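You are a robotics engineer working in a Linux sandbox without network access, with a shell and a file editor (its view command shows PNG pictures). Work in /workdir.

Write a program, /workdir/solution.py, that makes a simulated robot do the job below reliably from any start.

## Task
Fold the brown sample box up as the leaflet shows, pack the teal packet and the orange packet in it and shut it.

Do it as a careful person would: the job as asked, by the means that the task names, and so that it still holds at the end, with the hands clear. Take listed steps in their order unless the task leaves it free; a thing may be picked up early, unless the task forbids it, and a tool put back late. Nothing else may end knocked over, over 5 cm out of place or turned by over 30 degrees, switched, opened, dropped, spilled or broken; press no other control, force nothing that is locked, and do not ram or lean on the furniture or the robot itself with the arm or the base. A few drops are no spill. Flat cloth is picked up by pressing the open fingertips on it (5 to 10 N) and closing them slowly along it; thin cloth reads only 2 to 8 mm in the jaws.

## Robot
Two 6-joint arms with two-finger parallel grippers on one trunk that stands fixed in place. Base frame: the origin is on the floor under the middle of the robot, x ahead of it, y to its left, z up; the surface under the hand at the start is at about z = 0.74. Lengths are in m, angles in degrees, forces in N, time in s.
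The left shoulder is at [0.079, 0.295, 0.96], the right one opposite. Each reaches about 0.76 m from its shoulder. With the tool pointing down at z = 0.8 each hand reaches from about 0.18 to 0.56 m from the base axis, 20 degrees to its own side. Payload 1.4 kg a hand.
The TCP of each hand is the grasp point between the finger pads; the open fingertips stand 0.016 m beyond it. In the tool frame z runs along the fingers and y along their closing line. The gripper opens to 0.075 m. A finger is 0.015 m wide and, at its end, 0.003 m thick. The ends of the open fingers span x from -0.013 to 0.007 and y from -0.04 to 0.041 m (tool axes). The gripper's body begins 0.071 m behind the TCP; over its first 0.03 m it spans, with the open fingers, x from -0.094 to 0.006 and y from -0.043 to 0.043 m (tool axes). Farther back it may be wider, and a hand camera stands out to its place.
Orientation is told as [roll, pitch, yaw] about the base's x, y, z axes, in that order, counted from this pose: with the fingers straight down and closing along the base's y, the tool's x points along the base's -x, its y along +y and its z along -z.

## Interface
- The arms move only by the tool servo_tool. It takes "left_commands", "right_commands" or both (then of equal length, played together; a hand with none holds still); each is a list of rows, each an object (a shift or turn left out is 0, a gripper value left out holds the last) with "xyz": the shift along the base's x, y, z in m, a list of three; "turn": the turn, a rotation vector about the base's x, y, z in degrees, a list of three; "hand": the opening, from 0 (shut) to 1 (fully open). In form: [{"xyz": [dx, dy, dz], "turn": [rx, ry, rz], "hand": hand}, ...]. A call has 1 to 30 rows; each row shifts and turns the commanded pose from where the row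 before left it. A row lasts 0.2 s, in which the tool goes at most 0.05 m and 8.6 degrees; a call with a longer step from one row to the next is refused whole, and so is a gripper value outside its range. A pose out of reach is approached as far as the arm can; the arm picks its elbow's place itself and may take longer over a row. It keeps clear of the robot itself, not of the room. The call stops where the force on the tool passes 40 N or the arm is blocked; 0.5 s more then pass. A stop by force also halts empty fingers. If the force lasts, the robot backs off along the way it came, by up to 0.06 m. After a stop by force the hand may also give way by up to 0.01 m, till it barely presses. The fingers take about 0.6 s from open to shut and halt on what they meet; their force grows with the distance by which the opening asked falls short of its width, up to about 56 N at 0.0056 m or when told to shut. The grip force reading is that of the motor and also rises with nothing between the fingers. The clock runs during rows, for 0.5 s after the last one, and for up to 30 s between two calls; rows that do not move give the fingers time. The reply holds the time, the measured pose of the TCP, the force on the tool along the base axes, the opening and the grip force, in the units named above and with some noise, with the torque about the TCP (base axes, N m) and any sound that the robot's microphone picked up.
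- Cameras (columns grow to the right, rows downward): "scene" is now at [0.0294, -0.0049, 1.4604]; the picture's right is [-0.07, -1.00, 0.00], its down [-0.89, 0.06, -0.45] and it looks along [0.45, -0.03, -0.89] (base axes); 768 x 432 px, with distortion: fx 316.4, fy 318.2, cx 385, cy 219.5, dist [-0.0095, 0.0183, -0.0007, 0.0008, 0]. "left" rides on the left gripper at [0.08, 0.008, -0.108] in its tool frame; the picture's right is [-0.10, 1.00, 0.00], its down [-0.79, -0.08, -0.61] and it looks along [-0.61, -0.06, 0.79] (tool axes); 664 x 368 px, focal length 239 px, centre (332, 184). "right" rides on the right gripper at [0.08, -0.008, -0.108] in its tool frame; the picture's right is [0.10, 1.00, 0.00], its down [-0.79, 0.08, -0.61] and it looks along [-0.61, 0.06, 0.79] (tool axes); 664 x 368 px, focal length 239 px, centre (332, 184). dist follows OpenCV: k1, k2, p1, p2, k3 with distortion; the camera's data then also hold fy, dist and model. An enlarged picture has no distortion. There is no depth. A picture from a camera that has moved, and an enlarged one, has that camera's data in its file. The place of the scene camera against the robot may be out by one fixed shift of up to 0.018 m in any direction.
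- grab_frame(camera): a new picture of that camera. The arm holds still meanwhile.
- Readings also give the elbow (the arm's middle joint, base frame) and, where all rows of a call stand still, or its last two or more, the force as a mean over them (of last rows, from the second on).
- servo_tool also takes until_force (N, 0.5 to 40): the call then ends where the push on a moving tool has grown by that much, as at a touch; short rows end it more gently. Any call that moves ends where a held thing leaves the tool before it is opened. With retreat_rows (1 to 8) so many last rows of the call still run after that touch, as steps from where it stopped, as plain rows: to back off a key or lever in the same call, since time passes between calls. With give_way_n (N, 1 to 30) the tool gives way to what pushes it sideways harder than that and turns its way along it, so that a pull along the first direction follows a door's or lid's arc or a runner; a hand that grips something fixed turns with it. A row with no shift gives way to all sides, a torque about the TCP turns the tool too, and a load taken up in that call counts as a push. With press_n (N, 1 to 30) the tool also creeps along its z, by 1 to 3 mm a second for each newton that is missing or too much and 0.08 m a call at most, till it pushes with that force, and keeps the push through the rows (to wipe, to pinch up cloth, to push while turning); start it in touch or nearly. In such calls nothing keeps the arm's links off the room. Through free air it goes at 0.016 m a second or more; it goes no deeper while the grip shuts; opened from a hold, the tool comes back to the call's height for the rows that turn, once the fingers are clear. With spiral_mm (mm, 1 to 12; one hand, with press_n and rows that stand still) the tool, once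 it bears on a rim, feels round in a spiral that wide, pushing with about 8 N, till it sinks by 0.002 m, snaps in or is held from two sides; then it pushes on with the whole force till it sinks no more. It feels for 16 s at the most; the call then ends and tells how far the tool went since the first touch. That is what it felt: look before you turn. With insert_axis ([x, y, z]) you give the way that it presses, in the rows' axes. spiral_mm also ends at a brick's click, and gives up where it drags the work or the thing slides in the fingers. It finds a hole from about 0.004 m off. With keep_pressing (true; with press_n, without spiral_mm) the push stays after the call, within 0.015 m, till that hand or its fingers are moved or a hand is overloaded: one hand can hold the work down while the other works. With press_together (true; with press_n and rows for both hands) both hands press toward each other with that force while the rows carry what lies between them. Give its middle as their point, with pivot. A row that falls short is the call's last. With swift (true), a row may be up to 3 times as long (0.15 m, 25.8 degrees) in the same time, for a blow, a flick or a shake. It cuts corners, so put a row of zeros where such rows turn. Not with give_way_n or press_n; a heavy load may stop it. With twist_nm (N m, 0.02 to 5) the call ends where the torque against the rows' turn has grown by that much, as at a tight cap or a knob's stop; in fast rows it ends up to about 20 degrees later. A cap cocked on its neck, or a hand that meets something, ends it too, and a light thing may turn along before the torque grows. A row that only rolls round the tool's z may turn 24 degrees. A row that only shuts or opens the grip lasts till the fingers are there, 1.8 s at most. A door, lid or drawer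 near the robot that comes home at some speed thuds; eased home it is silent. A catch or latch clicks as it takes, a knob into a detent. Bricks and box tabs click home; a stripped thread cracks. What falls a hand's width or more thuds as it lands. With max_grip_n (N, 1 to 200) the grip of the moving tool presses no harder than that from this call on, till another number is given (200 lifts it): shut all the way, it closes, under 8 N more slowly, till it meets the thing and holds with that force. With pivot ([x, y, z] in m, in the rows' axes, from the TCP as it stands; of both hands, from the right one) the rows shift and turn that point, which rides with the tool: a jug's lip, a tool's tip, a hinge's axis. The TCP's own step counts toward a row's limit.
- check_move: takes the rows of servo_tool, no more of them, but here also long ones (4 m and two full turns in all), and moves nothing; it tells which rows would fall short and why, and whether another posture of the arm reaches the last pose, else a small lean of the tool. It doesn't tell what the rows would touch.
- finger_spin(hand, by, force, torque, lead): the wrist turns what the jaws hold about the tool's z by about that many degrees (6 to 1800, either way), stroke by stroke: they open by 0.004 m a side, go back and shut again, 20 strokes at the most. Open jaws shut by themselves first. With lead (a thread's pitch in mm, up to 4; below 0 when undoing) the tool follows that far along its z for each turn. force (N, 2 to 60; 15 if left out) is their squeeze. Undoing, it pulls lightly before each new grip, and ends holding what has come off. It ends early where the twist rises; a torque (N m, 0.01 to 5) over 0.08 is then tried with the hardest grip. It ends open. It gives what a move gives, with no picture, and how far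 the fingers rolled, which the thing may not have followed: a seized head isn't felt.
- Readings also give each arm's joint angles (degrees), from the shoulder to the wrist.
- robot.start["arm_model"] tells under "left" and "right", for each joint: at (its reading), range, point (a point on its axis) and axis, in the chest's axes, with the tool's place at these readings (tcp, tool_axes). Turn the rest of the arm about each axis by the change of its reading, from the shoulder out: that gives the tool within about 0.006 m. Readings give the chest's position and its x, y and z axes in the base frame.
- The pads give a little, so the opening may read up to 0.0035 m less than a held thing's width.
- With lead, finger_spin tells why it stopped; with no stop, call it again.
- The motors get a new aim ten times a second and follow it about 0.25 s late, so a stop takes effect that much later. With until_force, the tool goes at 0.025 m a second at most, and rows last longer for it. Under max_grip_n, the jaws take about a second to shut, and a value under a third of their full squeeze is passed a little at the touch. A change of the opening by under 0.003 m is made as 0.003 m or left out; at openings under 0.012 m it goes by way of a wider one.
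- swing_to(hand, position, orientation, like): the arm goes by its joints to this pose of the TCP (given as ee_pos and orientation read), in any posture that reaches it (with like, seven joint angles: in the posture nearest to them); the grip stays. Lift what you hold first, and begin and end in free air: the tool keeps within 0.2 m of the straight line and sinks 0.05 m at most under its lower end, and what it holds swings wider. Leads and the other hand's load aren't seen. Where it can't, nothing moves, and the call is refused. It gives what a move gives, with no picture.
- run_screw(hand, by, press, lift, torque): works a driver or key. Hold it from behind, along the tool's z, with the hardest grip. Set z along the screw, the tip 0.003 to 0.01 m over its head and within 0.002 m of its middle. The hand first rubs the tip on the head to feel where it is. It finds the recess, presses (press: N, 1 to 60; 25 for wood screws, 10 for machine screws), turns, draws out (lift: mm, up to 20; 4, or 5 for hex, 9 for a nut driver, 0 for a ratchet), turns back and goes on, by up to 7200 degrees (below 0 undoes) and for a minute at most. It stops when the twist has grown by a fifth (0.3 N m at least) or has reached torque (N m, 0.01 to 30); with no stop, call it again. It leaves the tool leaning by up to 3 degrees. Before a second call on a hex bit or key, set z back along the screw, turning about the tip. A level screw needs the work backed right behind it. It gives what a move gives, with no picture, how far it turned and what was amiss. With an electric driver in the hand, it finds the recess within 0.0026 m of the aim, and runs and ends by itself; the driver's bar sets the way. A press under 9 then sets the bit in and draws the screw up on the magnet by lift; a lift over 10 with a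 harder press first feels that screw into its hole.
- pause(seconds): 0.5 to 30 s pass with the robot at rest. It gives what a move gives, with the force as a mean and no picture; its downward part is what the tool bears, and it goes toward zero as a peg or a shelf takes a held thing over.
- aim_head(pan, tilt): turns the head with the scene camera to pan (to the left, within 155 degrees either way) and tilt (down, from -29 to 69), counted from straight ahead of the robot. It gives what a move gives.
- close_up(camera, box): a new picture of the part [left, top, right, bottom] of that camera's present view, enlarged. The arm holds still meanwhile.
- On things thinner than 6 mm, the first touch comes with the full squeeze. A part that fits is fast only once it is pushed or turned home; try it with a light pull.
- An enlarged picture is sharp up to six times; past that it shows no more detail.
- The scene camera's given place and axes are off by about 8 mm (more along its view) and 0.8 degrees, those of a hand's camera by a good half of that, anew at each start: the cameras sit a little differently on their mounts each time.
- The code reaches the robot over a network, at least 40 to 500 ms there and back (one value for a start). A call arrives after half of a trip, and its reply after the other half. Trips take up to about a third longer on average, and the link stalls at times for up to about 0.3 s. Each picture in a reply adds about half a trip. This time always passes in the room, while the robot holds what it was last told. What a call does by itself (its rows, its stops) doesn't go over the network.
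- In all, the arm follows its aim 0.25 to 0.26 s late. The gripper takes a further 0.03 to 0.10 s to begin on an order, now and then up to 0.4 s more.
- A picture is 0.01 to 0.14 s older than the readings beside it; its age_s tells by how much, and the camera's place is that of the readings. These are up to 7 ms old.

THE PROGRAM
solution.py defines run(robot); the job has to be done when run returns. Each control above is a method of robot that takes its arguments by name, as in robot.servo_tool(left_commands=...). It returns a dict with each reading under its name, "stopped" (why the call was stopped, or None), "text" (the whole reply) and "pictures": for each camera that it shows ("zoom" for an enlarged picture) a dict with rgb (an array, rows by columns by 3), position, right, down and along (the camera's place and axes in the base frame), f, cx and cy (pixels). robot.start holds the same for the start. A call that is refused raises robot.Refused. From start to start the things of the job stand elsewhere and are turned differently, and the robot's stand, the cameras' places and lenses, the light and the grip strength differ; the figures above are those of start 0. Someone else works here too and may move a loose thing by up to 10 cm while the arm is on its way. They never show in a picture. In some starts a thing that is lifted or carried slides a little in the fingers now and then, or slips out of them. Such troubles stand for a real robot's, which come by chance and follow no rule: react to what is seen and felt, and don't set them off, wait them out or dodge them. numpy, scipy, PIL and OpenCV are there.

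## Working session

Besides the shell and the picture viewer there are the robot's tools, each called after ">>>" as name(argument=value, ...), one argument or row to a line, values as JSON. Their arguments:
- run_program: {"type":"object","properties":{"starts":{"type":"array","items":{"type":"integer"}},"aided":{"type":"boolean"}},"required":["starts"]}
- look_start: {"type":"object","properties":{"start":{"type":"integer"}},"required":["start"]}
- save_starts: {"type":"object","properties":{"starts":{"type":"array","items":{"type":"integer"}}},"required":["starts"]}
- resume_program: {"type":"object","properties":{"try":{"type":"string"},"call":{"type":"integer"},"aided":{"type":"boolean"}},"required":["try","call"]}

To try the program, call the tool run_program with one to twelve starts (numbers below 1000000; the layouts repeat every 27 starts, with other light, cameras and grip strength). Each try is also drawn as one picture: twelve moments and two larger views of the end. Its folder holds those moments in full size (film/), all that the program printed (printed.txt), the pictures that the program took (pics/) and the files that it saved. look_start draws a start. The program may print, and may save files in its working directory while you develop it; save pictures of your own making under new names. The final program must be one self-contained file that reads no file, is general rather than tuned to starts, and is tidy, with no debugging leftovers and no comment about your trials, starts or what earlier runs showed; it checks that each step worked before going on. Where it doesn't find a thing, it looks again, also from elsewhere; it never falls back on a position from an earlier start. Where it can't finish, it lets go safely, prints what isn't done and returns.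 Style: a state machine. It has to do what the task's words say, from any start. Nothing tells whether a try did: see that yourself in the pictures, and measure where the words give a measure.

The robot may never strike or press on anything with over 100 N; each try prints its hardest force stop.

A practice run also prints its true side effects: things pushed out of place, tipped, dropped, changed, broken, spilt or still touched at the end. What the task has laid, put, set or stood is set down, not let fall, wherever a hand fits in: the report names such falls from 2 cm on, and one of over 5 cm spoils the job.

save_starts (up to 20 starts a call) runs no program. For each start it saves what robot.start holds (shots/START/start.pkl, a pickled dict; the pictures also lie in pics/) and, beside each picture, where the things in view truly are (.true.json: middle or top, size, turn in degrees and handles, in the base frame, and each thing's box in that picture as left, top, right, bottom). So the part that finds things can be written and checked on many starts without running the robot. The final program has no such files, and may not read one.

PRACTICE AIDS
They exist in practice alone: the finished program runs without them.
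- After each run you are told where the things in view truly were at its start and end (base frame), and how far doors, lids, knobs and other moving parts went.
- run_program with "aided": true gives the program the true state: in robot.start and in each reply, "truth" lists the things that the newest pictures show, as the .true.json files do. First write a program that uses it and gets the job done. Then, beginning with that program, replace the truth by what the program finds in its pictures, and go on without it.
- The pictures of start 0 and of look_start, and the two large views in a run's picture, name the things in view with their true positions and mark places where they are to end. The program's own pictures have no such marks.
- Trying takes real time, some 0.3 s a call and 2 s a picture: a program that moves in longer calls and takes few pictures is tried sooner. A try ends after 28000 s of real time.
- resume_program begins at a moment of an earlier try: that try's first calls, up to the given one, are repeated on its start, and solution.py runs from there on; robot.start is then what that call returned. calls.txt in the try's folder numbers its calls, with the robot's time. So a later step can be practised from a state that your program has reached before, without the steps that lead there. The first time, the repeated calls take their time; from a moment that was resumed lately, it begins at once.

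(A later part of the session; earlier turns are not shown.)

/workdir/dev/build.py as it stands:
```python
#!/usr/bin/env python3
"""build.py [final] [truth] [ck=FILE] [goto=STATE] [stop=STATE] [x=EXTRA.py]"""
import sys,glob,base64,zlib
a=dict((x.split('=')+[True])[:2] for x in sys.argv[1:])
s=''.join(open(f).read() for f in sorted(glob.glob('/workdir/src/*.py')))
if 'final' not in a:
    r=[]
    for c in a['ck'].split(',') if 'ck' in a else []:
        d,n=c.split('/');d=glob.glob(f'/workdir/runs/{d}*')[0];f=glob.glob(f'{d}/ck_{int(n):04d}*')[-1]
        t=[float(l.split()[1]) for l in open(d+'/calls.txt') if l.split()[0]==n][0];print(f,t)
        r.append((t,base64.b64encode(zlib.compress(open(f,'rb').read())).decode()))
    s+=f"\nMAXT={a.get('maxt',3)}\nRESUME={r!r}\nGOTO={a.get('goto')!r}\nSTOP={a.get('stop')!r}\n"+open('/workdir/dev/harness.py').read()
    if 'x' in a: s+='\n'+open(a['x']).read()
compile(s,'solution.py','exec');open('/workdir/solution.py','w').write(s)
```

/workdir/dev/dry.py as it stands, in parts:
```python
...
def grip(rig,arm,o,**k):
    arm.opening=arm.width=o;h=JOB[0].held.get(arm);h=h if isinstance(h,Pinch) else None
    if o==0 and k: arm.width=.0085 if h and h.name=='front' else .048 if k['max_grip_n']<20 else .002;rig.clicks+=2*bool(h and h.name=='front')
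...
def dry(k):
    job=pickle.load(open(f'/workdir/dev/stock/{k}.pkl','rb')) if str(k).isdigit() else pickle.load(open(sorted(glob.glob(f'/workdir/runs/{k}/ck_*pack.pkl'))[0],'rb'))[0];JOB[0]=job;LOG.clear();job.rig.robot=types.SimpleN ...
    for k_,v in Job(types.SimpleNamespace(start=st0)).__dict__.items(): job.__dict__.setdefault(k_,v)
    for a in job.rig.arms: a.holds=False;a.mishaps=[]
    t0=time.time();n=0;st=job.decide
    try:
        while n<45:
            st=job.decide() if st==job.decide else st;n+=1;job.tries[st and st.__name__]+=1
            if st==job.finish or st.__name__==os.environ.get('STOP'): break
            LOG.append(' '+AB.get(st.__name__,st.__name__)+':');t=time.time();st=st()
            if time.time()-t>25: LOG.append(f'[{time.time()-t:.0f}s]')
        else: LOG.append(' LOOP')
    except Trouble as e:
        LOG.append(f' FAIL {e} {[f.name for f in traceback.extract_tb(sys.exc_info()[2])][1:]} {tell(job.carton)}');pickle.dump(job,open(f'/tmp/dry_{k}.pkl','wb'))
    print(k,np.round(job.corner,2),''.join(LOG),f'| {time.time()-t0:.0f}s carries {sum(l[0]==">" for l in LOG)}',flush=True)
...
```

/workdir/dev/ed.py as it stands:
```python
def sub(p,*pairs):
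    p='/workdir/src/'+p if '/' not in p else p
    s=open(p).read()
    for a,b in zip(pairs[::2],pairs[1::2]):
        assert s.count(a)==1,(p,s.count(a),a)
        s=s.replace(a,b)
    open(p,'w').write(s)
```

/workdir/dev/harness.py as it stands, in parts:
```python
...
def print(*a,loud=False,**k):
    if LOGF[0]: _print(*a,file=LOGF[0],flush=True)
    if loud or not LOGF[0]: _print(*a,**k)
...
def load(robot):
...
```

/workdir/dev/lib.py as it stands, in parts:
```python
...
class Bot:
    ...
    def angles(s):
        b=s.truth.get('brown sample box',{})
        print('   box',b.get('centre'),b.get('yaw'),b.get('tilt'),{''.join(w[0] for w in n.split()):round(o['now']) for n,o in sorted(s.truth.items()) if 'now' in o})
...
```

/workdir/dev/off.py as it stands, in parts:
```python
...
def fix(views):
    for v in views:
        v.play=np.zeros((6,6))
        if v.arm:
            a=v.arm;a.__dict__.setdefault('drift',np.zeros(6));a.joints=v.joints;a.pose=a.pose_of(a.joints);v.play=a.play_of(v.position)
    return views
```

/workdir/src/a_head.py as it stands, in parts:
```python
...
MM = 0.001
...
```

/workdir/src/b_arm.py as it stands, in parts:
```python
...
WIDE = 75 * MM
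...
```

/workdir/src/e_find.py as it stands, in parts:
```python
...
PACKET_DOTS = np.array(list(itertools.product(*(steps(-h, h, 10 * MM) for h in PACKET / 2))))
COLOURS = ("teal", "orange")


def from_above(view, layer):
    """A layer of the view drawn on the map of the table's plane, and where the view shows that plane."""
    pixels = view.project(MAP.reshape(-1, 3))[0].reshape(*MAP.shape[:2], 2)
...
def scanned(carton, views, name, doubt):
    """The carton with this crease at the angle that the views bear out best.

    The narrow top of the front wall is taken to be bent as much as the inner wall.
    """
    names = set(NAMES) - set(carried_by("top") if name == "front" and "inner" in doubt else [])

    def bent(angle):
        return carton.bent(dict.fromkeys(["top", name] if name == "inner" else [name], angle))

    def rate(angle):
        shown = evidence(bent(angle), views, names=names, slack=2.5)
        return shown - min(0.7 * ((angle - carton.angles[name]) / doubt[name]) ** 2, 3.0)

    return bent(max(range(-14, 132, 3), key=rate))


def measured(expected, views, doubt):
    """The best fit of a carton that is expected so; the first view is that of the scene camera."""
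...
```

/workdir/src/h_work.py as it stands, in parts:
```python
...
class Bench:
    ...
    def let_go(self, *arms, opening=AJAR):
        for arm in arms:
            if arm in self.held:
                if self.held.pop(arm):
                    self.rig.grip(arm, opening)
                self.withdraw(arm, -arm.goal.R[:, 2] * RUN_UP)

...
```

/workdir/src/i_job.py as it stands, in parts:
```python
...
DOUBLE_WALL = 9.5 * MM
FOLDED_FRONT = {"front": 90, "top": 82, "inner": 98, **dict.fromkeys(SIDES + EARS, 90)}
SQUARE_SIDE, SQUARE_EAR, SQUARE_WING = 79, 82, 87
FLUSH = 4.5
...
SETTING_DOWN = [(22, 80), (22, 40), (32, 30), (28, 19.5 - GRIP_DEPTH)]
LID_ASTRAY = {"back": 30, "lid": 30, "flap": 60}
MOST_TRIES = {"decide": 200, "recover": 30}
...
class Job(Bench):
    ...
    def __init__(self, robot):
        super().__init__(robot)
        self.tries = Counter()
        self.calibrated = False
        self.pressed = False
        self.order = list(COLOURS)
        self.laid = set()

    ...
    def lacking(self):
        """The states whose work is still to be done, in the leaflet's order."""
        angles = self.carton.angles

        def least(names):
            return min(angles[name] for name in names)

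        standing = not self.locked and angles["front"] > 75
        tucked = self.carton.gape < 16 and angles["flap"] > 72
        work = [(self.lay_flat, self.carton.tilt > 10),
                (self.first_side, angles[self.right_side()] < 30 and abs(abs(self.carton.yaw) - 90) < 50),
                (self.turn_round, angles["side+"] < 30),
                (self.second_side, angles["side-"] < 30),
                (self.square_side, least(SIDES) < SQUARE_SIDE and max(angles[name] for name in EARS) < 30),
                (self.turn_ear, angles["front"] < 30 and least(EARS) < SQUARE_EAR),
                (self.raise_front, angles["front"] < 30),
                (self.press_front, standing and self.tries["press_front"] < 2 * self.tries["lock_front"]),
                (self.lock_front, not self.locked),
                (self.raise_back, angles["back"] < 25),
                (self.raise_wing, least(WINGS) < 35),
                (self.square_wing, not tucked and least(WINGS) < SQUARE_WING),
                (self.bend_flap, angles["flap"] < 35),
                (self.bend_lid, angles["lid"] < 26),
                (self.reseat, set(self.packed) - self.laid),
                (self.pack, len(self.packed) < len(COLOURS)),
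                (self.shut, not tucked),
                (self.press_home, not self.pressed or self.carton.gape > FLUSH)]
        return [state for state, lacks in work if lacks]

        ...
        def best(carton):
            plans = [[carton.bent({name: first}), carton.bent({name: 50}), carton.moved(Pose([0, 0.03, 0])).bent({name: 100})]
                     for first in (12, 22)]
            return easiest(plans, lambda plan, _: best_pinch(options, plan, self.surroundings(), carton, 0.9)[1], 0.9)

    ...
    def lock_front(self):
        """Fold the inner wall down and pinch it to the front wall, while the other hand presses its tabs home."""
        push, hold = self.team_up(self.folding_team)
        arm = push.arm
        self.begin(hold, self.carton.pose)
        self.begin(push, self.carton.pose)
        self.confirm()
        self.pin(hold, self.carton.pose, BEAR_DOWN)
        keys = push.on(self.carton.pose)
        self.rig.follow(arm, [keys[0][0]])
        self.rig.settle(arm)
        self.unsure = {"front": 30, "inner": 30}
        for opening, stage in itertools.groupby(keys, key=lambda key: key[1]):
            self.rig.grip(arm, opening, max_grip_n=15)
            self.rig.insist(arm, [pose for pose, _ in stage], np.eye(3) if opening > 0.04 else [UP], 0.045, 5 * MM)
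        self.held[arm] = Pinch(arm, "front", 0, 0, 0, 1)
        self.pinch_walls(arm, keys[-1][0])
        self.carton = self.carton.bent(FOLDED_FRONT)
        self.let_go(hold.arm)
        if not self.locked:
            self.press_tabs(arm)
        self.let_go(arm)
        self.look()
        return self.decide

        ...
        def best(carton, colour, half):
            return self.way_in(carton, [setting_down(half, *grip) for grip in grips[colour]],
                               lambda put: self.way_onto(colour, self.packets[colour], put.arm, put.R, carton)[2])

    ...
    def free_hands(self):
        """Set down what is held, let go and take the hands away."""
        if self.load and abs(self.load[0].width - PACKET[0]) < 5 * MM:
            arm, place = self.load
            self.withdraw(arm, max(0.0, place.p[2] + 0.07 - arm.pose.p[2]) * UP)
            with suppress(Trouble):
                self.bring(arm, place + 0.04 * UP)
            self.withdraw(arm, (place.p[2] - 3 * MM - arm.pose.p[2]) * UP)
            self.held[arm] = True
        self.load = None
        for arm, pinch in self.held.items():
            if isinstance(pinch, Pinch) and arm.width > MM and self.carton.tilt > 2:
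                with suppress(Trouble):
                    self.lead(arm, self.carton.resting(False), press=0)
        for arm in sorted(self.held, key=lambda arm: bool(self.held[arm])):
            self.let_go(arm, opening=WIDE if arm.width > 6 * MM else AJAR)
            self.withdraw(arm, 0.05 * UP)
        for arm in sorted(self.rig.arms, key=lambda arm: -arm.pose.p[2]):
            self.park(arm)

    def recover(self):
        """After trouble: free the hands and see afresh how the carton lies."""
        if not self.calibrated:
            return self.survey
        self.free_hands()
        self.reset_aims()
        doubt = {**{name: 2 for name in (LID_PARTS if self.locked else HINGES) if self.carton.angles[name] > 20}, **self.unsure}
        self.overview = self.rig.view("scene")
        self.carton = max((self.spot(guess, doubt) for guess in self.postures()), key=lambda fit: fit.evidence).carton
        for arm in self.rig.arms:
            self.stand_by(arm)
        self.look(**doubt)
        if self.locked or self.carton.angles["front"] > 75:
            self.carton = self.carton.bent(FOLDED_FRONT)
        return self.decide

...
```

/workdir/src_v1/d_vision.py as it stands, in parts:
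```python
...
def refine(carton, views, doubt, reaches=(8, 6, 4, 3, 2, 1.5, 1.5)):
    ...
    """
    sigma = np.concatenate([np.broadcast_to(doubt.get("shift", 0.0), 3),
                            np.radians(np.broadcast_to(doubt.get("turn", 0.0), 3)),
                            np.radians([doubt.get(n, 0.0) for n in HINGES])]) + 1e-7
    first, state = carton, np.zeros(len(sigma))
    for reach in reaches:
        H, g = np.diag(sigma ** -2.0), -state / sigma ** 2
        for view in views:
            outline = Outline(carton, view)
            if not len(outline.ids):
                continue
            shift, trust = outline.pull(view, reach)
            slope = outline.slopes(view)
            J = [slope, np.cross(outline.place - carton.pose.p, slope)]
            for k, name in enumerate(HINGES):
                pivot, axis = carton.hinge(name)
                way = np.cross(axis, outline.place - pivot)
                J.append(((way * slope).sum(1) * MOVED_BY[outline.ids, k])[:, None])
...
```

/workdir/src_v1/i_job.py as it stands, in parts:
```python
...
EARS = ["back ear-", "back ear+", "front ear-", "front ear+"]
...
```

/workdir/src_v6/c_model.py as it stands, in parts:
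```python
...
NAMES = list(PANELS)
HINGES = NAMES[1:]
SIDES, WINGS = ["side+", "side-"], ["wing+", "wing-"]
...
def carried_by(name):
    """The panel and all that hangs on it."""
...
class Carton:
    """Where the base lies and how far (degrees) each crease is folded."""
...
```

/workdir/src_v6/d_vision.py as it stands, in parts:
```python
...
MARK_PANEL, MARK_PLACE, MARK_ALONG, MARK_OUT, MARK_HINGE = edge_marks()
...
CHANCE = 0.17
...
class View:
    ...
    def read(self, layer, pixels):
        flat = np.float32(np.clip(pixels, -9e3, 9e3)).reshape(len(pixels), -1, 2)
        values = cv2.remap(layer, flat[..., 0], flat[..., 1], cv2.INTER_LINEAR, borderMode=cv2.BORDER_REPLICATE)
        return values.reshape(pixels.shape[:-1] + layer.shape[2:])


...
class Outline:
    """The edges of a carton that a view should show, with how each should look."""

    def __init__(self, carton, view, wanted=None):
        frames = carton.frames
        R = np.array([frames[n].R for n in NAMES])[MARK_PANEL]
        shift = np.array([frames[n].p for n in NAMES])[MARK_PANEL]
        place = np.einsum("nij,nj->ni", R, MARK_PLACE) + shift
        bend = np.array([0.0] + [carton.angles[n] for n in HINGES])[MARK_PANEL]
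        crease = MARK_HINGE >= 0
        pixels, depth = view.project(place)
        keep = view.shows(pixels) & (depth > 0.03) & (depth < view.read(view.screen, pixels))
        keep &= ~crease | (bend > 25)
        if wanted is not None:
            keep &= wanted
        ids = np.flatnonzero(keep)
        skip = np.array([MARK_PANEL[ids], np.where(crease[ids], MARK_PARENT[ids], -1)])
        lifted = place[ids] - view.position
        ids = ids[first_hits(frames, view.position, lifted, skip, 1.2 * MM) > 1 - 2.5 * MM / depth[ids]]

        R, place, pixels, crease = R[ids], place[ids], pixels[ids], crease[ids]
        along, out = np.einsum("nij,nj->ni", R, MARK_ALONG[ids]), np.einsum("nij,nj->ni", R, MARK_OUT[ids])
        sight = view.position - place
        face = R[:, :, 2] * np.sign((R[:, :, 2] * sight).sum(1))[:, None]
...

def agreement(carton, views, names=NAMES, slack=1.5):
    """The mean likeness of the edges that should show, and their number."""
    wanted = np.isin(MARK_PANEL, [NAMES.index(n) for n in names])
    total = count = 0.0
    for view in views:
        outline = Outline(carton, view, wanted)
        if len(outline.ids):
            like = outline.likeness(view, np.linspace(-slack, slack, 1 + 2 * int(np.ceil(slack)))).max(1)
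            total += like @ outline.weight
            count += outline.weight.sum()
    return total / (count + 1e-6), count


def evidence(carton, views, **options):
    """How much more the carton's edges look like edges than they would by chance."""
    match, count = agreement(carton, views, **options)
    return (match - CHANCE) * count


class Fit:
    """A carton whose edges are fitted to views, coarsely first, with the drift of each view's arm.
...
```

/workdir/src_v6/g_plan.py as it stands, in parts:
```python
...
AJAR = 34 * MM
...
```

```bash
cd /workdir && cat /tmp/v1.py; cat > /tmp/c4.py <<'E'
exec(open('/workdir/dev/off.py').read())
import itertools
files=sys.argv[1:]
for f in files:
    views,e,(doubt,),info,t,fresh=pickle.load(open(f,'rb'))
    creases=[n for n in HINGES if doubt.get(n,0)>4]
    if 'inner' not in creases: continue
    fix(views)
    fit=measured(e,views,doubt)
    d={"shift": (0.015, 0.015, 0), "turn": (0, 0, 6), "drift": 1.0, **doubt}
    alt=Fit(Carton(fit.carton.pose,e.angles),views,{**d,**dict.fromkeys(creases,4)},(7,5,3,2,1.5,1.5))
    g=lambda c:[round(c.angles[n]) for n in('front','top','inner')]
    print(f[-28:],'exp',g(e),'true',g(t),'fit',g(fit.carton),round(fit.evidence),'alt',g(alt.carton),round(alt.evidence),flush=True)
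E
python3 - <<'E' > /tmp/files.txt
import glob,re
for d in sorted(glob.glob('/workdir/runs/08[0-9]_*')+glob.glob('/workdir/runs/09[0-9]_*')):
    try: L=open(d+'/log.txt').read().split('\n')
    except: continue
    on=False
    for l in L:
        if l.startswith('TROUBLE') and ('lock_front' in l or 'press_front' in l): on=True
        m=re.match(r' \[(\d+)\] look',l)
        if m and on: print(f'{d}/obs_{int(m[1]):04d}.pkl');on=False
E
wc -l /tmp/files.txt; timeout 550 python3 /tmp/c4.py $(cat /tmp/files.txt)
```

```text
exec(open('/workdir/dev/off.py').read())
ims=[]
for f in sys.argv[1:]:
    views,e,d,_,t,_=obs(f);fix(views)
    for v in views: ims.append(cv2.resize(draw(e,v),(664,368)))
mont(ims,3)
74 /tmp/files.txt
uns/082_start10/obs_0431.pkl exp [56, 31, 27] true [54, 56, 1] fit [55, 28, 32] 288 alt [55, 31, 30] 288
uns/082_start10/obs_0514.pkl exp [50, 22, 20] true [50, 38, 1] fit [50, 24, 18] 294 alt [51, 22, 19] 294
uns/082_start13/obs_0453.pkl exp [51, 43, 55] true [53, 18, 79] fit [50, 52, 49] 274 alt [51, 43, 57] 285
uns/082_start13/obs_0504.pkl exp [18, 48, 57] true [17, 28, 78] fit [15, 53, 56] 306 alt [16, 49, 59] 307
uns/082_start13/obs_0604.pkl exp [23, 45, 50] true [17, 25, 76] fit [14, 53, 52] 302 alt [15, 48, 56] 302
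uns/082_start13/obs_0701.pkl exp [18, 48, 56] true [16, 28, 78] fit [13, 55, 55] 299 alt [14, 49, 59] 299
uns/082_start13/obs_0801.pkl exp [14, 49, 50] true [14, 24, 75] fit [9, 53, 51] 287 alt [10, 49, 53] 288
uns/082_start15/obs_0578.pkl exp [103, 1, 6] true [101, 8, 1] fit [103, 1, 6] 127 alt [102, 1, 8] 128
uns/082_start49/obs_0448.pkl exp [46, 40, 40] true [95, 13, 9] fit [46, 58, 58] -3 alt [46, 40, 40] -4
runs/082_start6/obs_0464.pkl exp [73, 7, 9] true [53, 54, 1] fit [54, 19, 42] 264 alt [70, 7, 17] 235
runs/082_start6/obs_0523.pkl exp [52, 94, 96] true [51, 29, 1] fit [52, 94, 95] 328 alt [52, 94, 95] 328
runs/082_start6/obs_0588.pkl exp [34, 15, 11] true [38, 18, -1] fit [37, 10, 10] 306 alt [36, 14, 7] 306
uns/082_start81/obs_0467.pkl exp [81, 103, 104] true [53, 58, 36] fit [55, 43, 53] 315 alt [71, 103, 105] 226
runs/083_start8/obs_0448.pkl exp [51, 52, 53] true [52, 27, 80] fit [50, 55, 53] 316 alt [51, 52, 55] 318
runs/083_start8/obs_0544.pkl exp [92, 106, 107] true [53, 38, 78] fit [110, 111, 114] 226 alt [109, 109, 114] 229
runs/083_start8/obs_0599.pkl exp [52, 58, 61] true [53, 39, 78] fit [52, 59, 60] 310 alt [52, 57, 62] 311
runs/083_start8/obs_0667.pkl exp [104, 73, 72] true [53, 38, 78] fit [52, 59, 60] 294 alt [111, 73, 75] 199
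uns/089_start46/obs_0490.pkl exp [95, 95, 95] true [90, 78, 101] fit [95, 96, 93] 277 alt [95, 97, 92] 277
uns/089_start51/obs_0498.pkl exp [99, 100, 100] true [90, 71, 108] fit [93, 92, 88] 239 alt [93, 98, 92] 242
uns/089_start51/obs_0584.pkl exp [100, 91, 90] true [53, 41, 69] fit [52, 56, 55] 236 alt [104, 91, 92] 149
uns/089_start51/obs_0675.pkl exp [47, 50, 53] true [47, 33, 70] fit [46, 51, 53] 250 alt [47, 48, 55] 249
uns/089_start51/obs_0742.pkl exp [51, 55, 58] true [52, 41, 70] fit [51, 54, 58] 276 alt [51, 52, 60] 276
uns/089_start51/obs_0804.pkl exp [13, 47, 48] true [15, 38, 55] fit [13, 47, 48] 288 alt [13, 47, 48] 288
uns/089_start51/obs_0915.pkl exp [36, 33, 33] true [46, 9, 37] fit [40, 30, 29] 230 alt [40, 32, 28] 230
uns/094_start67/obs_0489.pkl exp [51, 65, 49] true [53, 40, 68] fit [52, 57, 53] 289 alt [53, 61, 47] 300
uns/094_start67/obs_0580.pkl exp [31, 70, 70] true [90, 72, 106] fit [-15, 131, 130] 207 alt [35, 69, 64] 216
uns/094_start73/obs_0497.pkl exp [52, 45, 54] true [52, 34, 71] fit [52, 53, 55] 267 alt [52, 45, 63] 274
uns/094_start73/obs_0586.pkl exp [53, 57, 59] true [52, 34, 72] fit [51, 55, 53] 273 alt [52, 54, 54] 273
uns/094_start73/obs_0680.pkl exp [52, 45, 53] true [52, 34, 72] fit [52, 52, 55] 279 alt [52, 45, 62] 287
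uns/094_start77/obs_0547.pkl exp [47, 46, 41] true [53, 28, 52] fit [49, 43, 44] 261 alt [48, 46, 41] 261
uns/094_start77/obs_0604.pkl exp [47, 40, 41] true [53, 22, 54] fit [49, 37, 43] 268 alt [49, 38, 42] 267
uns/094_start77/obs_0665.pkl exp [48, 38, 42] true [53, 22, 54] fit [49, 39, 41] 260 alt [49, 37, 43] 260
ns/095_start100/obs_0591.pkl exp [88, 65, 67] true [54, 59, 35] fit [45, 67, 57] 216 alt [93, 65, 66] 208
ns/095_start100/obs_0666.pkl exp [53, 39, 46] true [54, 25, 64] fit [52, 39, 51] 337 alt [52, 38, 53] 338
ns/095_start100/obs_0764.pkl exp [87, 65, 69] true [54, 36, 67] fit [53, 52, 52] 283 alt [97, 65, 68] 211
ns/095_start100/obs_0874.pkl exp [81, 101, 102] true [54, 36, 67] fit [104, 86, 89] 223 alt [95, 101, 106] 242
ns/095_start100/obs_0906.pkl exp [105, 67, 68] true [51, 36, 67] fit [50, 52, 53] 355 alt [116, 68, 69] 231
ns/095_start104/obs_0596.pkl exp [57, 28, 26] true [55, 52, 2] fit [57, 28, 27] 325 alt [57, 28, 27] 325
ns/095_start104/obs_0725.pkl exp [61, 28, 27] true [55, 52, 7] fit [57, 32, 28] 359 alt [58, 31, 29] 358
ns/095_start104/obs_0797.pkl exp [54, 15, 13] true [54, 19, 6] fit [54, 15, 12] 320 alt [54, 15, 11] 321
ns/095_start104/obs_0956.pkl exp [31, 70, 71] true [90, 78, 101] fit [17, 128, 127] 224 alt [32, 70, 67] 217
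ns/095_start107/obs_0561.pkl exp [27, 25, 29] true [40, 34, 0] fit [97, 25, 24] -61 alt [28, 25, 29] -79
uns/095_start51/obs_0693.pkl exp [61, 1, 3] true [57, 9, 0] fit [59, 1, 5] 183 alt [59, 1, 6] 183
uns/095_start51/obs_0782.pkl exp [65, 49, 48] true [62, 90, 1] fit [66, 46, 48] 240 alt [66, 49, 45] 240
uns/095_start51/obs_0898.pkl exp [48, 25, 23] true [50, 40, 1] fit [50, 24, 21] 249 alt [50, 24, 20] 249
uns/095_start51/obs_0978.pkl exp [64, 24, 21] true [63, 40, 1] fit [63, 25, 19] 242 alt [64, 24, 20] 230
uns/095_start51/obs_1043.pkl exp [72, 35, 36] true [63, 41, 31] fit [61, 35, 37] 183 alt [71, 34, 29] 187
uns/095_start67/obs_0681.pkl exp [54, 31, 31] true [54, 50, 8] fit [53, 37, 26] 296 alt [54, 31, 32] 296
uns/095_start67/obs_0750.pkl exp [35, 37, 36] true [53, 26, 5] fit [52, 90, 92] 316 alt [52, 28, 7] 324
uns/095_start67/obs_0815.pkl exp [55, 94, 95] true [53, 21, 5] fit [53, 93, 89] 279 alt [54, 94, 95] 279
uns/095_start67/obs_0886.pkl exp [5, 91, 89] true [53, 19, 3] fit [3, 91, 88] 285 alt [11, 90, 89] 286
uns/095_start67/obs_0969.pkl exp [51, 16, 14] true [53, 21, 4] fit [52, 15, 12] 292 alt [53, 15, 12] 292
uns/095_start73/obs_0577.pkl exp [53, 34, 33] true [53, 44, 18] fit [52, 37, 30] 294 alt [52, 34, 33] 294
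uns/095_start73/obs_0637.pkl exp [52, 31, 9] true [53, 24, 12] fit [51, 21, 19] 251 alt [53, 30, 7] 263
uns/095_start77/obs_0650.pkl exp [52, 52, 54] true [53, 39, 66] fit [52, 50, 56] 259 alt [52, 50, 57] 259
uns/095_start77/obs_0730.pkl exp [21, 52, 53] true [51, 15, 25] fit [49, 92, 92] 304 alt [26, 49, 41] 265
uns/095_start77/obs_0792.pkl exp [52, 93, 92] true [53, 12, 23] fit [52, 93, 92] 268 alt [52, 93, 92] 268
uns/095_start77/obs_0842.pkl exp [82, 103, 103] true [53, 18, 30] fit [56, 10, 31] 244 alt [88, 103, 104] 195
uns/095_start82/obs_0539.pkl exp [53, 31, 28] true [54, 52, 1] fit [54, 34, 23] 297 alt [53, 31, 27] 306
uns/095_start82/obs_0669.pkl exp [96, 95, 94] true [90, 79, 100] fit [94, 95, 94] 248 alt [94, 96, 93] 249
uns/095_start83/obs_0454.pkl exp [59, 94, 95] true [54, 54, 2] fit [58, 94, 95] 272 alt [58, 94, 95] 272
uns/095_start83/obs_0511.pkl exp [53, 18, 15] true [51, 30, 2] fit [53, 18, 14] 243 alt [53, 18, 13] 244
uns/095_start84/obs_0537.pkl exp [60, 94, 93] true [57, 37, 2] fit [59, 94, 93] 263 alt [59, 94, 93] 263
uns/095_start84/obs_0610.pkl exp [59, 13, 13] true [57, 25, 1] fit [58, 15, 12] 355 alt [59, 14, 13] 355
uns/095_start84/obs_0718.pkl exp [62, 34, 34] true [58, 53, 15] fit [60, 34, 36] 356 alt [60, 34, 36] 356
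uns/095_start84/obs_0776.pkl exp [54, 22, 11] true [57, 15, 11] fit [58, 11, 14] 304 alt [56, 21, 7] 305
```

```bash
cd /workdir && cat > /tmp/c4.py <<'E'
exec(open('/workdir/dev/off.py').read())
files=sys.argv[1:]
for f in files:
    views,e,(doubt,),info,t,fresh=pickle.load(open(f,'rb'))
    creases=[n for n in HINGES if doubt.get(n,0)>4]
    if 'inner' not in creases: continue
    fix(views)
    fit=measured(e,views,doubt)
    g=lambda c:[round(c.angles[n]) for n in('front','top','inner')]
    a,b=np.array(g(fit.carton)),np.array(g(t))
    if abs(a[0]-b[0])<10 and abs(a[1:].sum()-b[1:].sum())<25: continue
    d={"shift": (0.015, 0.015, 0), "turn": (0, 0, 6), "drift": 1.0, **doubt}
    alt=Fit(fit.carton.bent({n:t.angles[n] for n in('front','top','inner')}),views,{**d,**dict.fromkeys(creases,4)},(7,5,3,2,1.5,1.5))
    print(f[-28:],'exp',g(e),'true',g(t),'fit',g(fit.carton),round(fit.evidence),'fromtrue',g(alt.carton),round(alt.evidence),flush=True)
E
timeout 550 python3 /tmp/c4.py $(cat /tmp/files.txt)
```

```text
uns/082_start49/obs_0448.pkl exp [46, 40, 40] true [95, 13, 9] fit [46, 58, 58] -3 fromtrue [95, 13, 9] -1
runs/082_start6/obs_0523.pkl exp [52, 94, 96] true [51, 29, 1] fit [52, 94, 95] 328 fromtrue [51, 29, 1] 319
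runs/083_start8/obs_0544.pkl exp [92, 106, 107] true [53, 38, 78] fit [110, 111, 114] 226 fromtrue [53, 37, 78] 324
uns/094_start67/obs_0580.pkl exp [31, 70, 70] true [90, 72, 106] fit [-15, 131, 130] 207 fromtrue [92, 71, 106] 267
ns/095_start100/obs_0591.pkl exp [88, 65, 67] true [54, 59, 35] fit [45, 67, 57] 216 fromtrue [54, 60, 35] 300
ns/095_start100/obs_0874.pkl exp [81, 101, 102] true [54, 36, 67] fit [104, 86, 89] 223 fromtrue [54, 36, 68] 328
ns/095_start104/obs_0956.pkl exp [31, 70, 71] true [90, 78, 101] fit [17, 128, 127] 224 fromtrue [91, 78, 105] 290
ns/095_start107/obs_0561.pkl exp [27, 25, 29] true [40, 34, 0] fit [97, 25, 24] -61 fromtrue [40, 34, 0] -76
uns/095_start67/obs_0750.pkl exp [35, 37, 36] true [53, 26, 5] fit [52, 90, 92] 316 fromtrue [53, 26, 5] 326
uns/095_start67/obs_0815.pkl exp [55, 94, 95] true [53, 21, 5] fit [53, 93, 89] 279 fromtrue [53, 21, 5] 285
uns/095_start67/obs_0886.pkl exp [5, 91, 89] true [53, 19, 3] fit [3, 91, 88] 285 fromtrue [52, 20, 5] 323
uns/095_start77/obs_0730.pkl exp [21, 52, 53] true [51, 15, 25] fit [49, 92, 92] 304 fromtrue [50, 16, 25] 306
uns/095_start77/obs_0792.pkl exp [52, 93, 92] true [53, 12, 23] fit [52, 93, 92] 268 fromtrue [52, 12, 24] 269
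uns/095_start83/obs_0454.pkl exp [59, 94, 95] true [54, 54, 2] fit [58, 94, 95] 272 fromtrue [58, 54, -2] 281
uns/095_start84/obs_0537.pkl exp [60, 94, 93] true [57, 37, 2] fit [59, 94, 93] 263 fromtrue [59, 37, 0] 287
```

```bash
cd /workdir && python3 - <<'E'
import sys;sys.path.insert(0,'dev')
from ed import sub
sub('e_find.py',
'''    """The carton with this crease at the angle that the views bear out best.

    The narrow top of the front wall is taken to be bent as much as the inner wall.
    """
    names = set(NAMES) - set(carried_by("top") if name == "front" and "inner" in doubt else [])

    def bent(angle):
        return carton.bent(dict.fromkeys(["top", name] if name == "inner" else [name], angle))

    def rate(angle):
        shown = evidence(bent(angle), views, names=names, slack=2.5)
        return shown - min(0.7 * ((angle - carton.angles[name]) / doubt[name]) ** 2, 3.0)

    return bent(max(range(-14, 132, 3), key=rate))
''','''    """The carton with this crease, or for the inner wall the whole front, in the shape that the views bear out best."""
    def rate(shape):
        match, count = agreement(carton.bent(shape), views, slack=2.5)
        return (match - CHANCE) * count - min(0.7 * ((shape[name] - carton.angles[name]) / doubt[name]) ** 2, 3.0)

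    return carton.bent(max(FRONT_SHAPES if name == "inner" else [{name: angle} for angle in range(-14, 132, 3)], key=rate))
''',
'''COLOURS = ("teal", "orange")
''','''COLOURS = ("teal", "orange")
FOLDED_FRONT = {"front": 90, "top": 82, "inner": 98, **dict.fromkeys(SIDES + EARS, 90)}
FRONT_SHAPES = [FOLDED_FRONT] + [{"front": front, "top": bend, "inner": bend}
                                 for front in range(4, 105, 4) for bend in range(0, 63, 4)]
''')
sub('d_vision.py','''def evidence(carton, views, **options):
    """How much more the carton's edges look like edges than they would by chance."""
    match, count = agreement(carton, views, **options)
    return (match - CHANCE) * count


''','',
'''def agreement(carton, views, names=NAMES, slack=1.5):
    """The mean likeness of the edges that should show, and their number."""
    wanted = np.isin(MARK_PANEL, [NAMES.index(n) for n in names])
''','''def agreement(carton, views, slack=1.5):
    """The mean likeness of the edges that should show, and their number."""
''',
'''Outline(carton, view, wanted)
        if len''','''Outline(carton, view)
        if len''',
'''    def __init__(self, carton, view, wanted=None):''','''    def __init__(self, carton, view):''',
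'''        if wanted is not None:
            keep &= wanted
''','')
s=open('src/i_job.py').read()
s=s.replace('''FOLDED_FRONT = {"front": 90, "top": 82, "inner": 98, **dict.fromkeys(SIDES + EARS, 90)}
''','')
print(s.count('{"front": 30, "inner": 30}'))
s=s.replace('self.unsure = {"front": 30, "inner": 30}','self.unsure = FRONT_ASTRAY')
s=s.replace('LID_ASTRAY = {','FRONT_ASTRAY = {"front": 4, "top": 4, "inner": 30}\nLID_ASTRAY = {')
s=s.replace('''standing = not self.locked and angles["front"] > 75''','''standing = not self.locked and angles["inner"] > 85''')
s=s.replace('''        if self.locked or self.carton.angles["front"] > 75:
            self.carton''','''        if self.locked or self.carton.angles["inner"] > 85:
            self.carton''')
open('src/i_job.py','w').write(s)
E
grep -n "evidence(" src/*.py dev/*.py | head
cat > /tmp/c4.py <<'E'
exec(open('/workdir/dev/off.py').read())
files=sys.argv[1:]
for f in files:
    views,e,(doubt,),info,t,fresh=pickle.load(open(f,'rb'))
    creases=[n for n in HINGES if doubt.get(n,0)>4]
    if 'inner' not in creases: continue
    fix(views);t0=time.time()
    fit=measured(e,views,{**doubt,**FRONT_ASTRAY})
    g=lambda c:[round(c.angles[n]) for n in('front','top','inner')]
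    a,b=np.array(g(fit.carton)),np.array(g(t))
    ok=abs(a[0]-b[0])<10 and abs(a[1:].sum()-b[1:].sum())<25
    print(f[-28:],'exp',g(e),'true',g(t),'fit',g(fit.carton),round(fit.evidence),'' if ok else 'BAD',round(time.time()-t0),flush=True)
E
cat > /tmp/f2.txt <<'E'
runs/082_start6/obs_0523.pkl runs/083_start8/obs_0544.pkl runs/094_start67/obs_0580.pkl runs/095_start100/obs_0591.pkl runs/095_start100/obs_0874.pkl runs/095_start104/obs_0956.pkl runs/095_start67/obs_0750.pkl runs/095_start67/obs_0815.pkl runs/095_start67/obs_0886.pkl runs/095_start77/obs_0730.pkl
E
cat > /tmp/f3.txt <<'E'
runs/095_start77/obs_0792.pkl runs/095_start83/obs_0454.pkl runs/095_start84/obs_0537.pkl runs/089_start46/obs_0490.pkl runs/089_start51/obs_0498.pkl runs/095_start82/obs_0669.pkl runs/082_start15/obs_0578.pkl runs/082_start13/obs_0504.pkl runs/095_start51/obs_0782.pkl runs/094_start73/obs_0497.pkl
E
(timeout 550 python3 /tmp/c4.py $(cat /tmp/f2.txt) > /tmp/o2.txt &  timeout 550 python3 /tmp/c4.py $(cat /tmp/f3.txt) > /tmp/o3.txt; wait); cat /tmp/o2.txt /tmp/o3.txt
```

```text
3
dev/t2.py:9:        shown = evidence(bent(angle), views, names=names, slack=2.5)
runs/082_start6/obs_0523.pkl exp [52, 94, 96] true [51, 29, 1] fit [51, 17, 16] 299  7
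runs/083_start8/obs_0544.pkl exp [92, 106, 107] true [53, 38, 78] fit [52, 55, 62] 304  6
uns/094_start67/obs_0580.pkl exp [31, 70, 70] true [90, 72, 106] fit [92, 78, 100] 260  6
ns/095_start100/obs_0591.pkl exp [88, 65, 67] true [54, 59, 35] fit [55, 53, 43] 297  6
ns/095_start100/obs_0874.pkl exp [81, 101, 102] true [54, 36, 67] fit [53, 50, 54] 329  7
ns/095_start104/obs_0956.pkl exp [31, 70, 71] true [90, 78, 101] fit [91, 79, 99] 282  7
uns/095_start67/obs_0750.pkl exp [35, 37, 36] true [53, 26, 5] fit [53, 18, 16] 313  7
uns/095_start67/obs_0815.pkl exp [55, 94, 95] true [53, 21, 5] fit [53, 15, 14] 283  6
uns/095_start67/obs_0886.pkl exp [5, 91, 89] true [53, 19, 3] fit [52, 13, 13] 323  6
uns/095_start77/obs_0730.pkl exp [21, 52, 53] true [51, 15, 25] fit [48, 23, 22] 288  6
uns/095_start77/obs_0792.pkl exp [52, 93, 92] true [53, 12, 23] fit [51, 27, 29] 273  7
uns/095_start83/obs_0454.pkl exp [59, 94, 95] true [54, 54, 2] fit [59, 28, 26] 278  7
uns/095_start84/obs_0537.pkl exp [60, 94, 93] true [57, 37, 2] fit [58, 22, 20] 262  7
uns/089_start46/obs_0490.pkl exp [95, 95, 95] true [90, 78, 101] fit [95, 64, 68] 247 BAD 7
uns/089_start51/obs_0498.pkl exp [99, 100, 100] true [90, 71, 108] fit [92, 78, 101] 237  7
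uns/095_start82/obs_0669.pkl exp [96, 95, 94] true [90, 79, 100] fit [94, 68, 68] 221 BAD 6
uns/082_start15/obs_0578.pkl exp [103, 1, 6] true [101, 8, 1] fit [101, 6, 6] 122  6
uns/082_start13/obs_0504.pkl exp [18, 48, 57] true [17, 28, 78] fit [15, 54, 55] 313  6
uns/095_start51/obs_0782.pkl exp [65, 49, 48] true [62, 90, 1] fit [65, 51, 43] 238  8
uns/094_start73/obs_0497.pkl exp [52, 45, 54] true [52, 34, 71] fit [52, 51, 57] 268  6
```

```bash
cd /workdir && python3 - <<'E'
import sys;sys.path.insert(0,'dev')
from ed import sub
sub('e_find.py','for front in range(4, 105, 4) for bend in range(0, 63, 4)]','for front in range(4, 105, 4) for bend in range(0, 63 if front < 75 else 25, 4)]')
sub('i_job.py','''            self.let_go(arm, opening=WIDE if arm.width > 6 * MM else AJAR)
''','''            self.let_go(arm, opening=WIDE if arm.width > 6 * MM else AJAR)
            self.rig.grip(arm, max(arm.opening, AJAR))
''')
E
timeout 200 python3 /tmp/c4.py runs/089_start46/obs_0490.pkl runs/095_start82/obs_0669.pkl runs/089_start51/obs_0498.pkl runs/082_start15/obs_0578.pkl
(timeout 570 python3 dev/dry.py 0 3 6 > /tmp/d1.txt & timeout 570 python3 dev/dry.py 19 23 > /tmp/d2.txt; wait); cat /tmp/d1.txt /tmp/d2.txt
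```

```text
uns/089_start46/obs_0490.pkl exp [95, 95, 95] true [90, 78, 101] fit [94, 83, 97] 255  6
uns/095_start82/obs_0669.pkl exp [96, 95, 94] true [90, 79, 100] fit [93, 81, 96] 234  5
uns/089_start51/obs_0498.pkl exp [99, 100, 100] true [90, 71, 108] fit [92, 78, 101] 237  5
uns/082_start15/obs_0578.pkl exp [103, 1, 6] true [101, 8, 1] fit [101, 6, 6] 122  5Traceback (most recent call last):
  File "/workdir/dev/dry.py", line 59, in <module>
    for k in sys.argv[1:]: dry(k)
                           ~~~^^^
  File "/workdir/dev/dry.py", line 52, in dry
    LOG.append(' '+AB.get(st.__name__,st.__name__)+':');t=time.time();st=st()
                                                                         ~~^^
  File "/workdir/src/i_job.py", line 535, in pack
    self.pick_up(colour, *self.way_onto(colour, self.packets[colour], put.arm, put.R, self.carton)[:2])
    ~~~~~~~~~~~~^^^^^^^^^^^^^^^^^^^^^^^^^^^^^^^^^^^^^^^^^^^^^^^^^^^^^^^^^^^^^^^^^^^^^^^^^^^^^^^^^^^^^^^
  File "/workdir/src/i_job.py", line 558, in pick_up
    self.lift(colour, arm, stroke.on(frame)[1][0])
    ~~~~~~~~~^^^^^^^^^^^^^^^^^^^^^^^^^^^^^^^^^^^^^
  File "harness", line 58, in new
    if __name__=='__main__':
    
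  File "harness", line 152, in <lambda>
AttributeError: 'types.SimpleNamespace' object has no attribute 'last'
Traceback (most recent call last):
  File "/workdir/dev/dry.py", line 59, in <module>
    for k in sys.argv[1:]: dry(k)
                           ~~~^^^
  File "/workdir/dev/dry.py", line 52, in dry
    LOG.append(' '+AB.get(st.__name__,st.__name__)+':');t=time.time();st=st()
                                                                         ~~^^
  File "/workdir/src/i_job.py", line 535, in pack
    self.pick_up(colour, *self.way_onto(colour, self.packets[colour], put.arm, put.R, self.carton)[:2])
    ~~~~~~~~~~~~^^^^^^^^^^^^^^^^^^^^^^^^^^^^^^^^^^^^^^^^^^^^^^^^^^^^^^^^^^^^^^^^^^^^^^^^^^^^^^^^^^^^^^^
  File "/workdir/src/i_job.py", line 558, in pick_up
    self.lift(colour, arm, stroke.on(frame)[1][0])
    ~~~~~~~~~^^^^^^^^^^^^^^^^^^^^^^^^^^^^^^^^^^^^^
  File "harness", line 58, in new
    if __name__=='__main__':
    
  File "harness", line 152, in <lambda>
AttributeError: 'types.SimpleNamespace' object has no attribute 'last'
```

```bash
cd /workdir && sed -n 148,175p dev/harness.py | cut -c1-250; sed -i 's/types.SimpleNamespace(n=0)/types.SimpleNamespace(n=0,truth={},last=st0)/' dev/dry.py
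(timeout 570 python3 dev/dry.py 0 3 6 > /tmp/d1.txt & timeout 570 python3 dev/dry.py 19 23 > /tmp/d2.txt; wait); cat /tmp/d1.txt /tmp/d2.txt
```

```text
    t=job.rig.robot.truth
    if not t: return ''
    o=t[c+' packet'];k=true_carton(job.rig.robot,job.carton)
    return f"{c} at {(k.pose.inverse()(o['centre'])/MM).round()} yaw {wrap(2*(o['yaw']-k.yaw))/2:.0f} tilt {o['tilt']}"
after(Job,'lift',lambda s,r,c,arm,g:say('lifted',arm.name,arm.width,s.rig.robot.last[arm.name+'_grip_force']))
after(Job,'set_down',lambda s,r,c,put:say('set down',local(s,c),'seen',s.packed.get(c),'grip',[i for i,R in enumerate(PACKET_GRIPS) if R is put.R]))Traceback (most recent call last):
  File "/workdir/dev/dry.py", line 59, in <module>
    for k in sys.argv[1:]: dry(k)
                           ~~~^^^
  File "/workdir/dev/dry.py", line 52, in dry
    LOG.append(' '+AB.get(st.__name__,st.__name__)+':');t=time.time();st=st()
                                                                         ~~^^
  File "/workdir/src/i_job.py", line 687, in shut
    self.tuck_in(cup, tuck)
    ~~~~~~~~~~~~^^^^^^^^^^^
  File "/workdir/src/i_job.py", line 727, in tuck_in
    self.rig.drive({cup.arm: cup.arm.path_through([key(cup, 15) + press / 2], 0.04),
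                                                                  ~~~~~~^~~
TypeError: unsupported operand type(s) for /: 'NoneType' and 'int'
Traceback (most recent call last):
  File "/workdir/dev/dry.py", line 59, in <module>
    for k in sys.argv[1:]: dry(k)
                           ~~~^^^
  File "/workdir/dev/dry.py", line 52, in dry
    LOG.append(' '+AB.get(st.__name__,st.__name__)+':');t=time.time();st=st()
                                                                         ~~^^
  File "/workdir/src/i_job.py", line 687, in shut
    self.tuck_in(cup, tuck)
    ~~~~~~~~~~~~^^^^^^^^^^^
  File "/workdir/src/i_job.py", line 727, in tuck_in
    self.rig.drive({cup.arm: cup.arm.path_through([key(cup, 15) + press / 2], 0.04),
                                                                  ~~~~~~^~~
TypeError: unsupported operand type(s) for /: 'NoneType' and 'int'
```

```bash
cd /workdir && (STOP=shut timeout 575 python3 dev/dry.py 0 3 6 24 > /tmp/d1.txt & STOP=shut timeout 575 python3 dev/dry.py 19 23 26 4 > /tmp/d2.txt; wait); cat /tmp/d1.txt /tmp/d2.txt
```

```text
0 [ 0.21 -0.18]  s1: s1:R s2:RL sq:L-(33,0,30,-1)152 sq:>(42,-10,-105)RR+(33,0,-30,1)143 ear:R ear:R ear:>(42,-10,-120)RR ear:>(42,-10,-165)RR fr:>(42,-6,-150)RR lock:>(42,-6,-135)R bk:>(38,-2,-135)RR w:R w:>(38,-2,-75)RL W: lay_flat:R fl:>(38,-2,-45)RL lid:>(38,-2,-30)RL pack: pack: draw_near:DRAG pack: | 67s carries 9
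3 [ 0.26 -0.28]  s1: s1:R s2:RL sq:>(42,-16,-90)LR-(33,0,30,-1)152 sq:R+(33,0,-10,1)143 ear:>(42,-16,-120)RR ear:R ear:>(42,-16,-135)RR ear:>(42,-16,-165)RR fr:R lock:>(42,-16,165)R bk:>(42,-16,-150)RR w:R w:>(42,-20,-30)RR W:>(38,-16,-75)R lay_flat:R fl:>(38,-16,-45)RL lid:>(38,-8,-30)RL pack: draw_near:DRAG pack:>(38,-8,-150)R pack: | 75s carries 11
6 [ 0.26 -0.18]  s1: s1:R s2:RL sq:R-(28,0,30,-1)152 sq:R+(33,0,-10,1)143 ear:L ear:L ear:>(42,-6,-105)RR ear:>(42,-6,-120)RR fr:>(38,-6,165)RL lock: bk:>(38,-2,-135)RR w:R w:>(38,-2,-90)RL W: lay_flat:L fl:>(38,-2,-45)RL lid:>(38,-2,-30)RL pack: pack: | 60s carries 7
24 [ 0.16 -0.13]  s1: s1:R s2:RL sq:>(38,-1,-105)LL-(33,0,30,-1)152 sq:>(38,-5,-90)RR+(28,0,-30,1)143 ear:L ear:>(38,-5,-105)RR ear:>(42,-5,-120)RR ear:R fr:>(38,-5,165)RL lock:>(38,-5,150)R bk:>(38,15,165)RL w:>(38,11,-150)RR w:>(38,11,-30)LL W:>(38,3,-90)R[38s] lay_flat:L fl:>(38,3,-45)RL lid:>(38,3,-30)RL pack: draw_near:DRAG pack: pack:>(38,3,-150)R | 92s carries 13
19 [ 0.16 -0.23]  s1: s1: s1:R s2:RL sq:R+(33,0,-20,1)152 sq:R-(33,0,40,-1)143 ear:>(38,-11,-105)RR ear:>(38,-11,-135)RR ear:R ear:>(38,-11,-165)RR fr:>(38,-15,-165)RR lock:>(38,-15,-135)R bk:R w:R w:>(38,-15,-30)RL W:>(38,-15,-75)R lay_flat:R fl:>(38,-15,-45)RL lid:>(38,-7,-30)RL pack: draw_near:DRAG pack:>(38,-7,-150)R pack: | 64s carries 10
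23 [ 0.16 -0.23]  s1: s1:R turn_round: sq:>(38,-7,150)RR-(28,0,-10,1)152 turn_round:>(44,-9,175)R>(41,-16,-100)R s1:R sq:>(38,-15,-75)RR+(28,0,-10,1)143 ear:L ear:>(38,-15,-105)RR ear:>(42,-15,-135)RR ear:>(42,-15,-165)RR fr:R lock:>(42,-15,150)R bk:>(38,-3,-135)RR w:R w:>(38,-3,-45)RL W:>(38,-3,-90)R lay_flat:L fl:>(38,-3,-45)RL lid:L pack: pack: | 74s carries 12
26 [ 0.21 -0.18]  s1:R turn_round: sq:>(38,-6,150)RR-(33,0,-20,1)152 turn_round:>(44,-4,175)R>(41,-11,-100)L s1:R sq:R+(33,0,-30,1)143 ear:R ear:>(42,-6,-120)RR ear:R ear:>(42,-6,-165)RR fr:>(42,-6,-150)RR lock: bk:R w:R w:>(38,-6,-90)RL W: lay_flat:L fl:>(38,-6,-45)RL lid:L pack: pack: | 47s carries 8
4 [ 0.21 -0.28]  s1: s1:R turn_round: sq:>(38,-8,150)RR-(28,0,-10,1)152 turn_round:>(44,-14,175)R>(41,-21,-100)R s1:R sq:R+(33,0,-20,1)143 ear:>(42,-20,-120)RR ear:R ear:>(42,-20,-135)RR ear:>(42,-16,-165)RR fr:R lock:>(42,-16,165)R bk:>(42,-16,-150)RR w:R w:>(38,-16,-30)RL W:>(38,-16,-75)R lay_flat:R fl:>(38,-16,-45)RL lid:>(38,-8,-30)RL pack: pack: | 57s carries 12
```

```bash
cd /workdir && cp -r src src_v7 && python3 dev/build.py maxt=6 x=dev/x.py && wc -l solution.py && tail -c 600 solution.py && ls runs | tail -3
```

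```text
2796 solution.py
ne: F0[0]=c.pose
        say('L',(F0[0].inverse()(c.pose.p)/MM)[:2].round().astype(int),arm.name[0],f(arm.pose),f(arm.goal),[round(c.angles[n]) for n in ('side+','front ear+','front','top','inner')],np.round(np.array(rig.robot.last[arm.name+'_contact_force'])@c.pose.R).astype(int),round(c.tilt))
after(Rig,'drive',tr)
STATE=[None]
_step=Job.step
def step_(s,state): STATE[0]=state.__name__;F0[0]=None;return _step(s,state)
Job.step=step_
after(Rig,'bear_down',lambda s,r,arm,f:say('bear',f,s.robot.last[arm.name+'_contact_force'],(JOB[0].carton.pose.inverse()(arm.pose([0,0,TIP]))/MM).round(),T()))
096_start77
096_start84
096_start85
```

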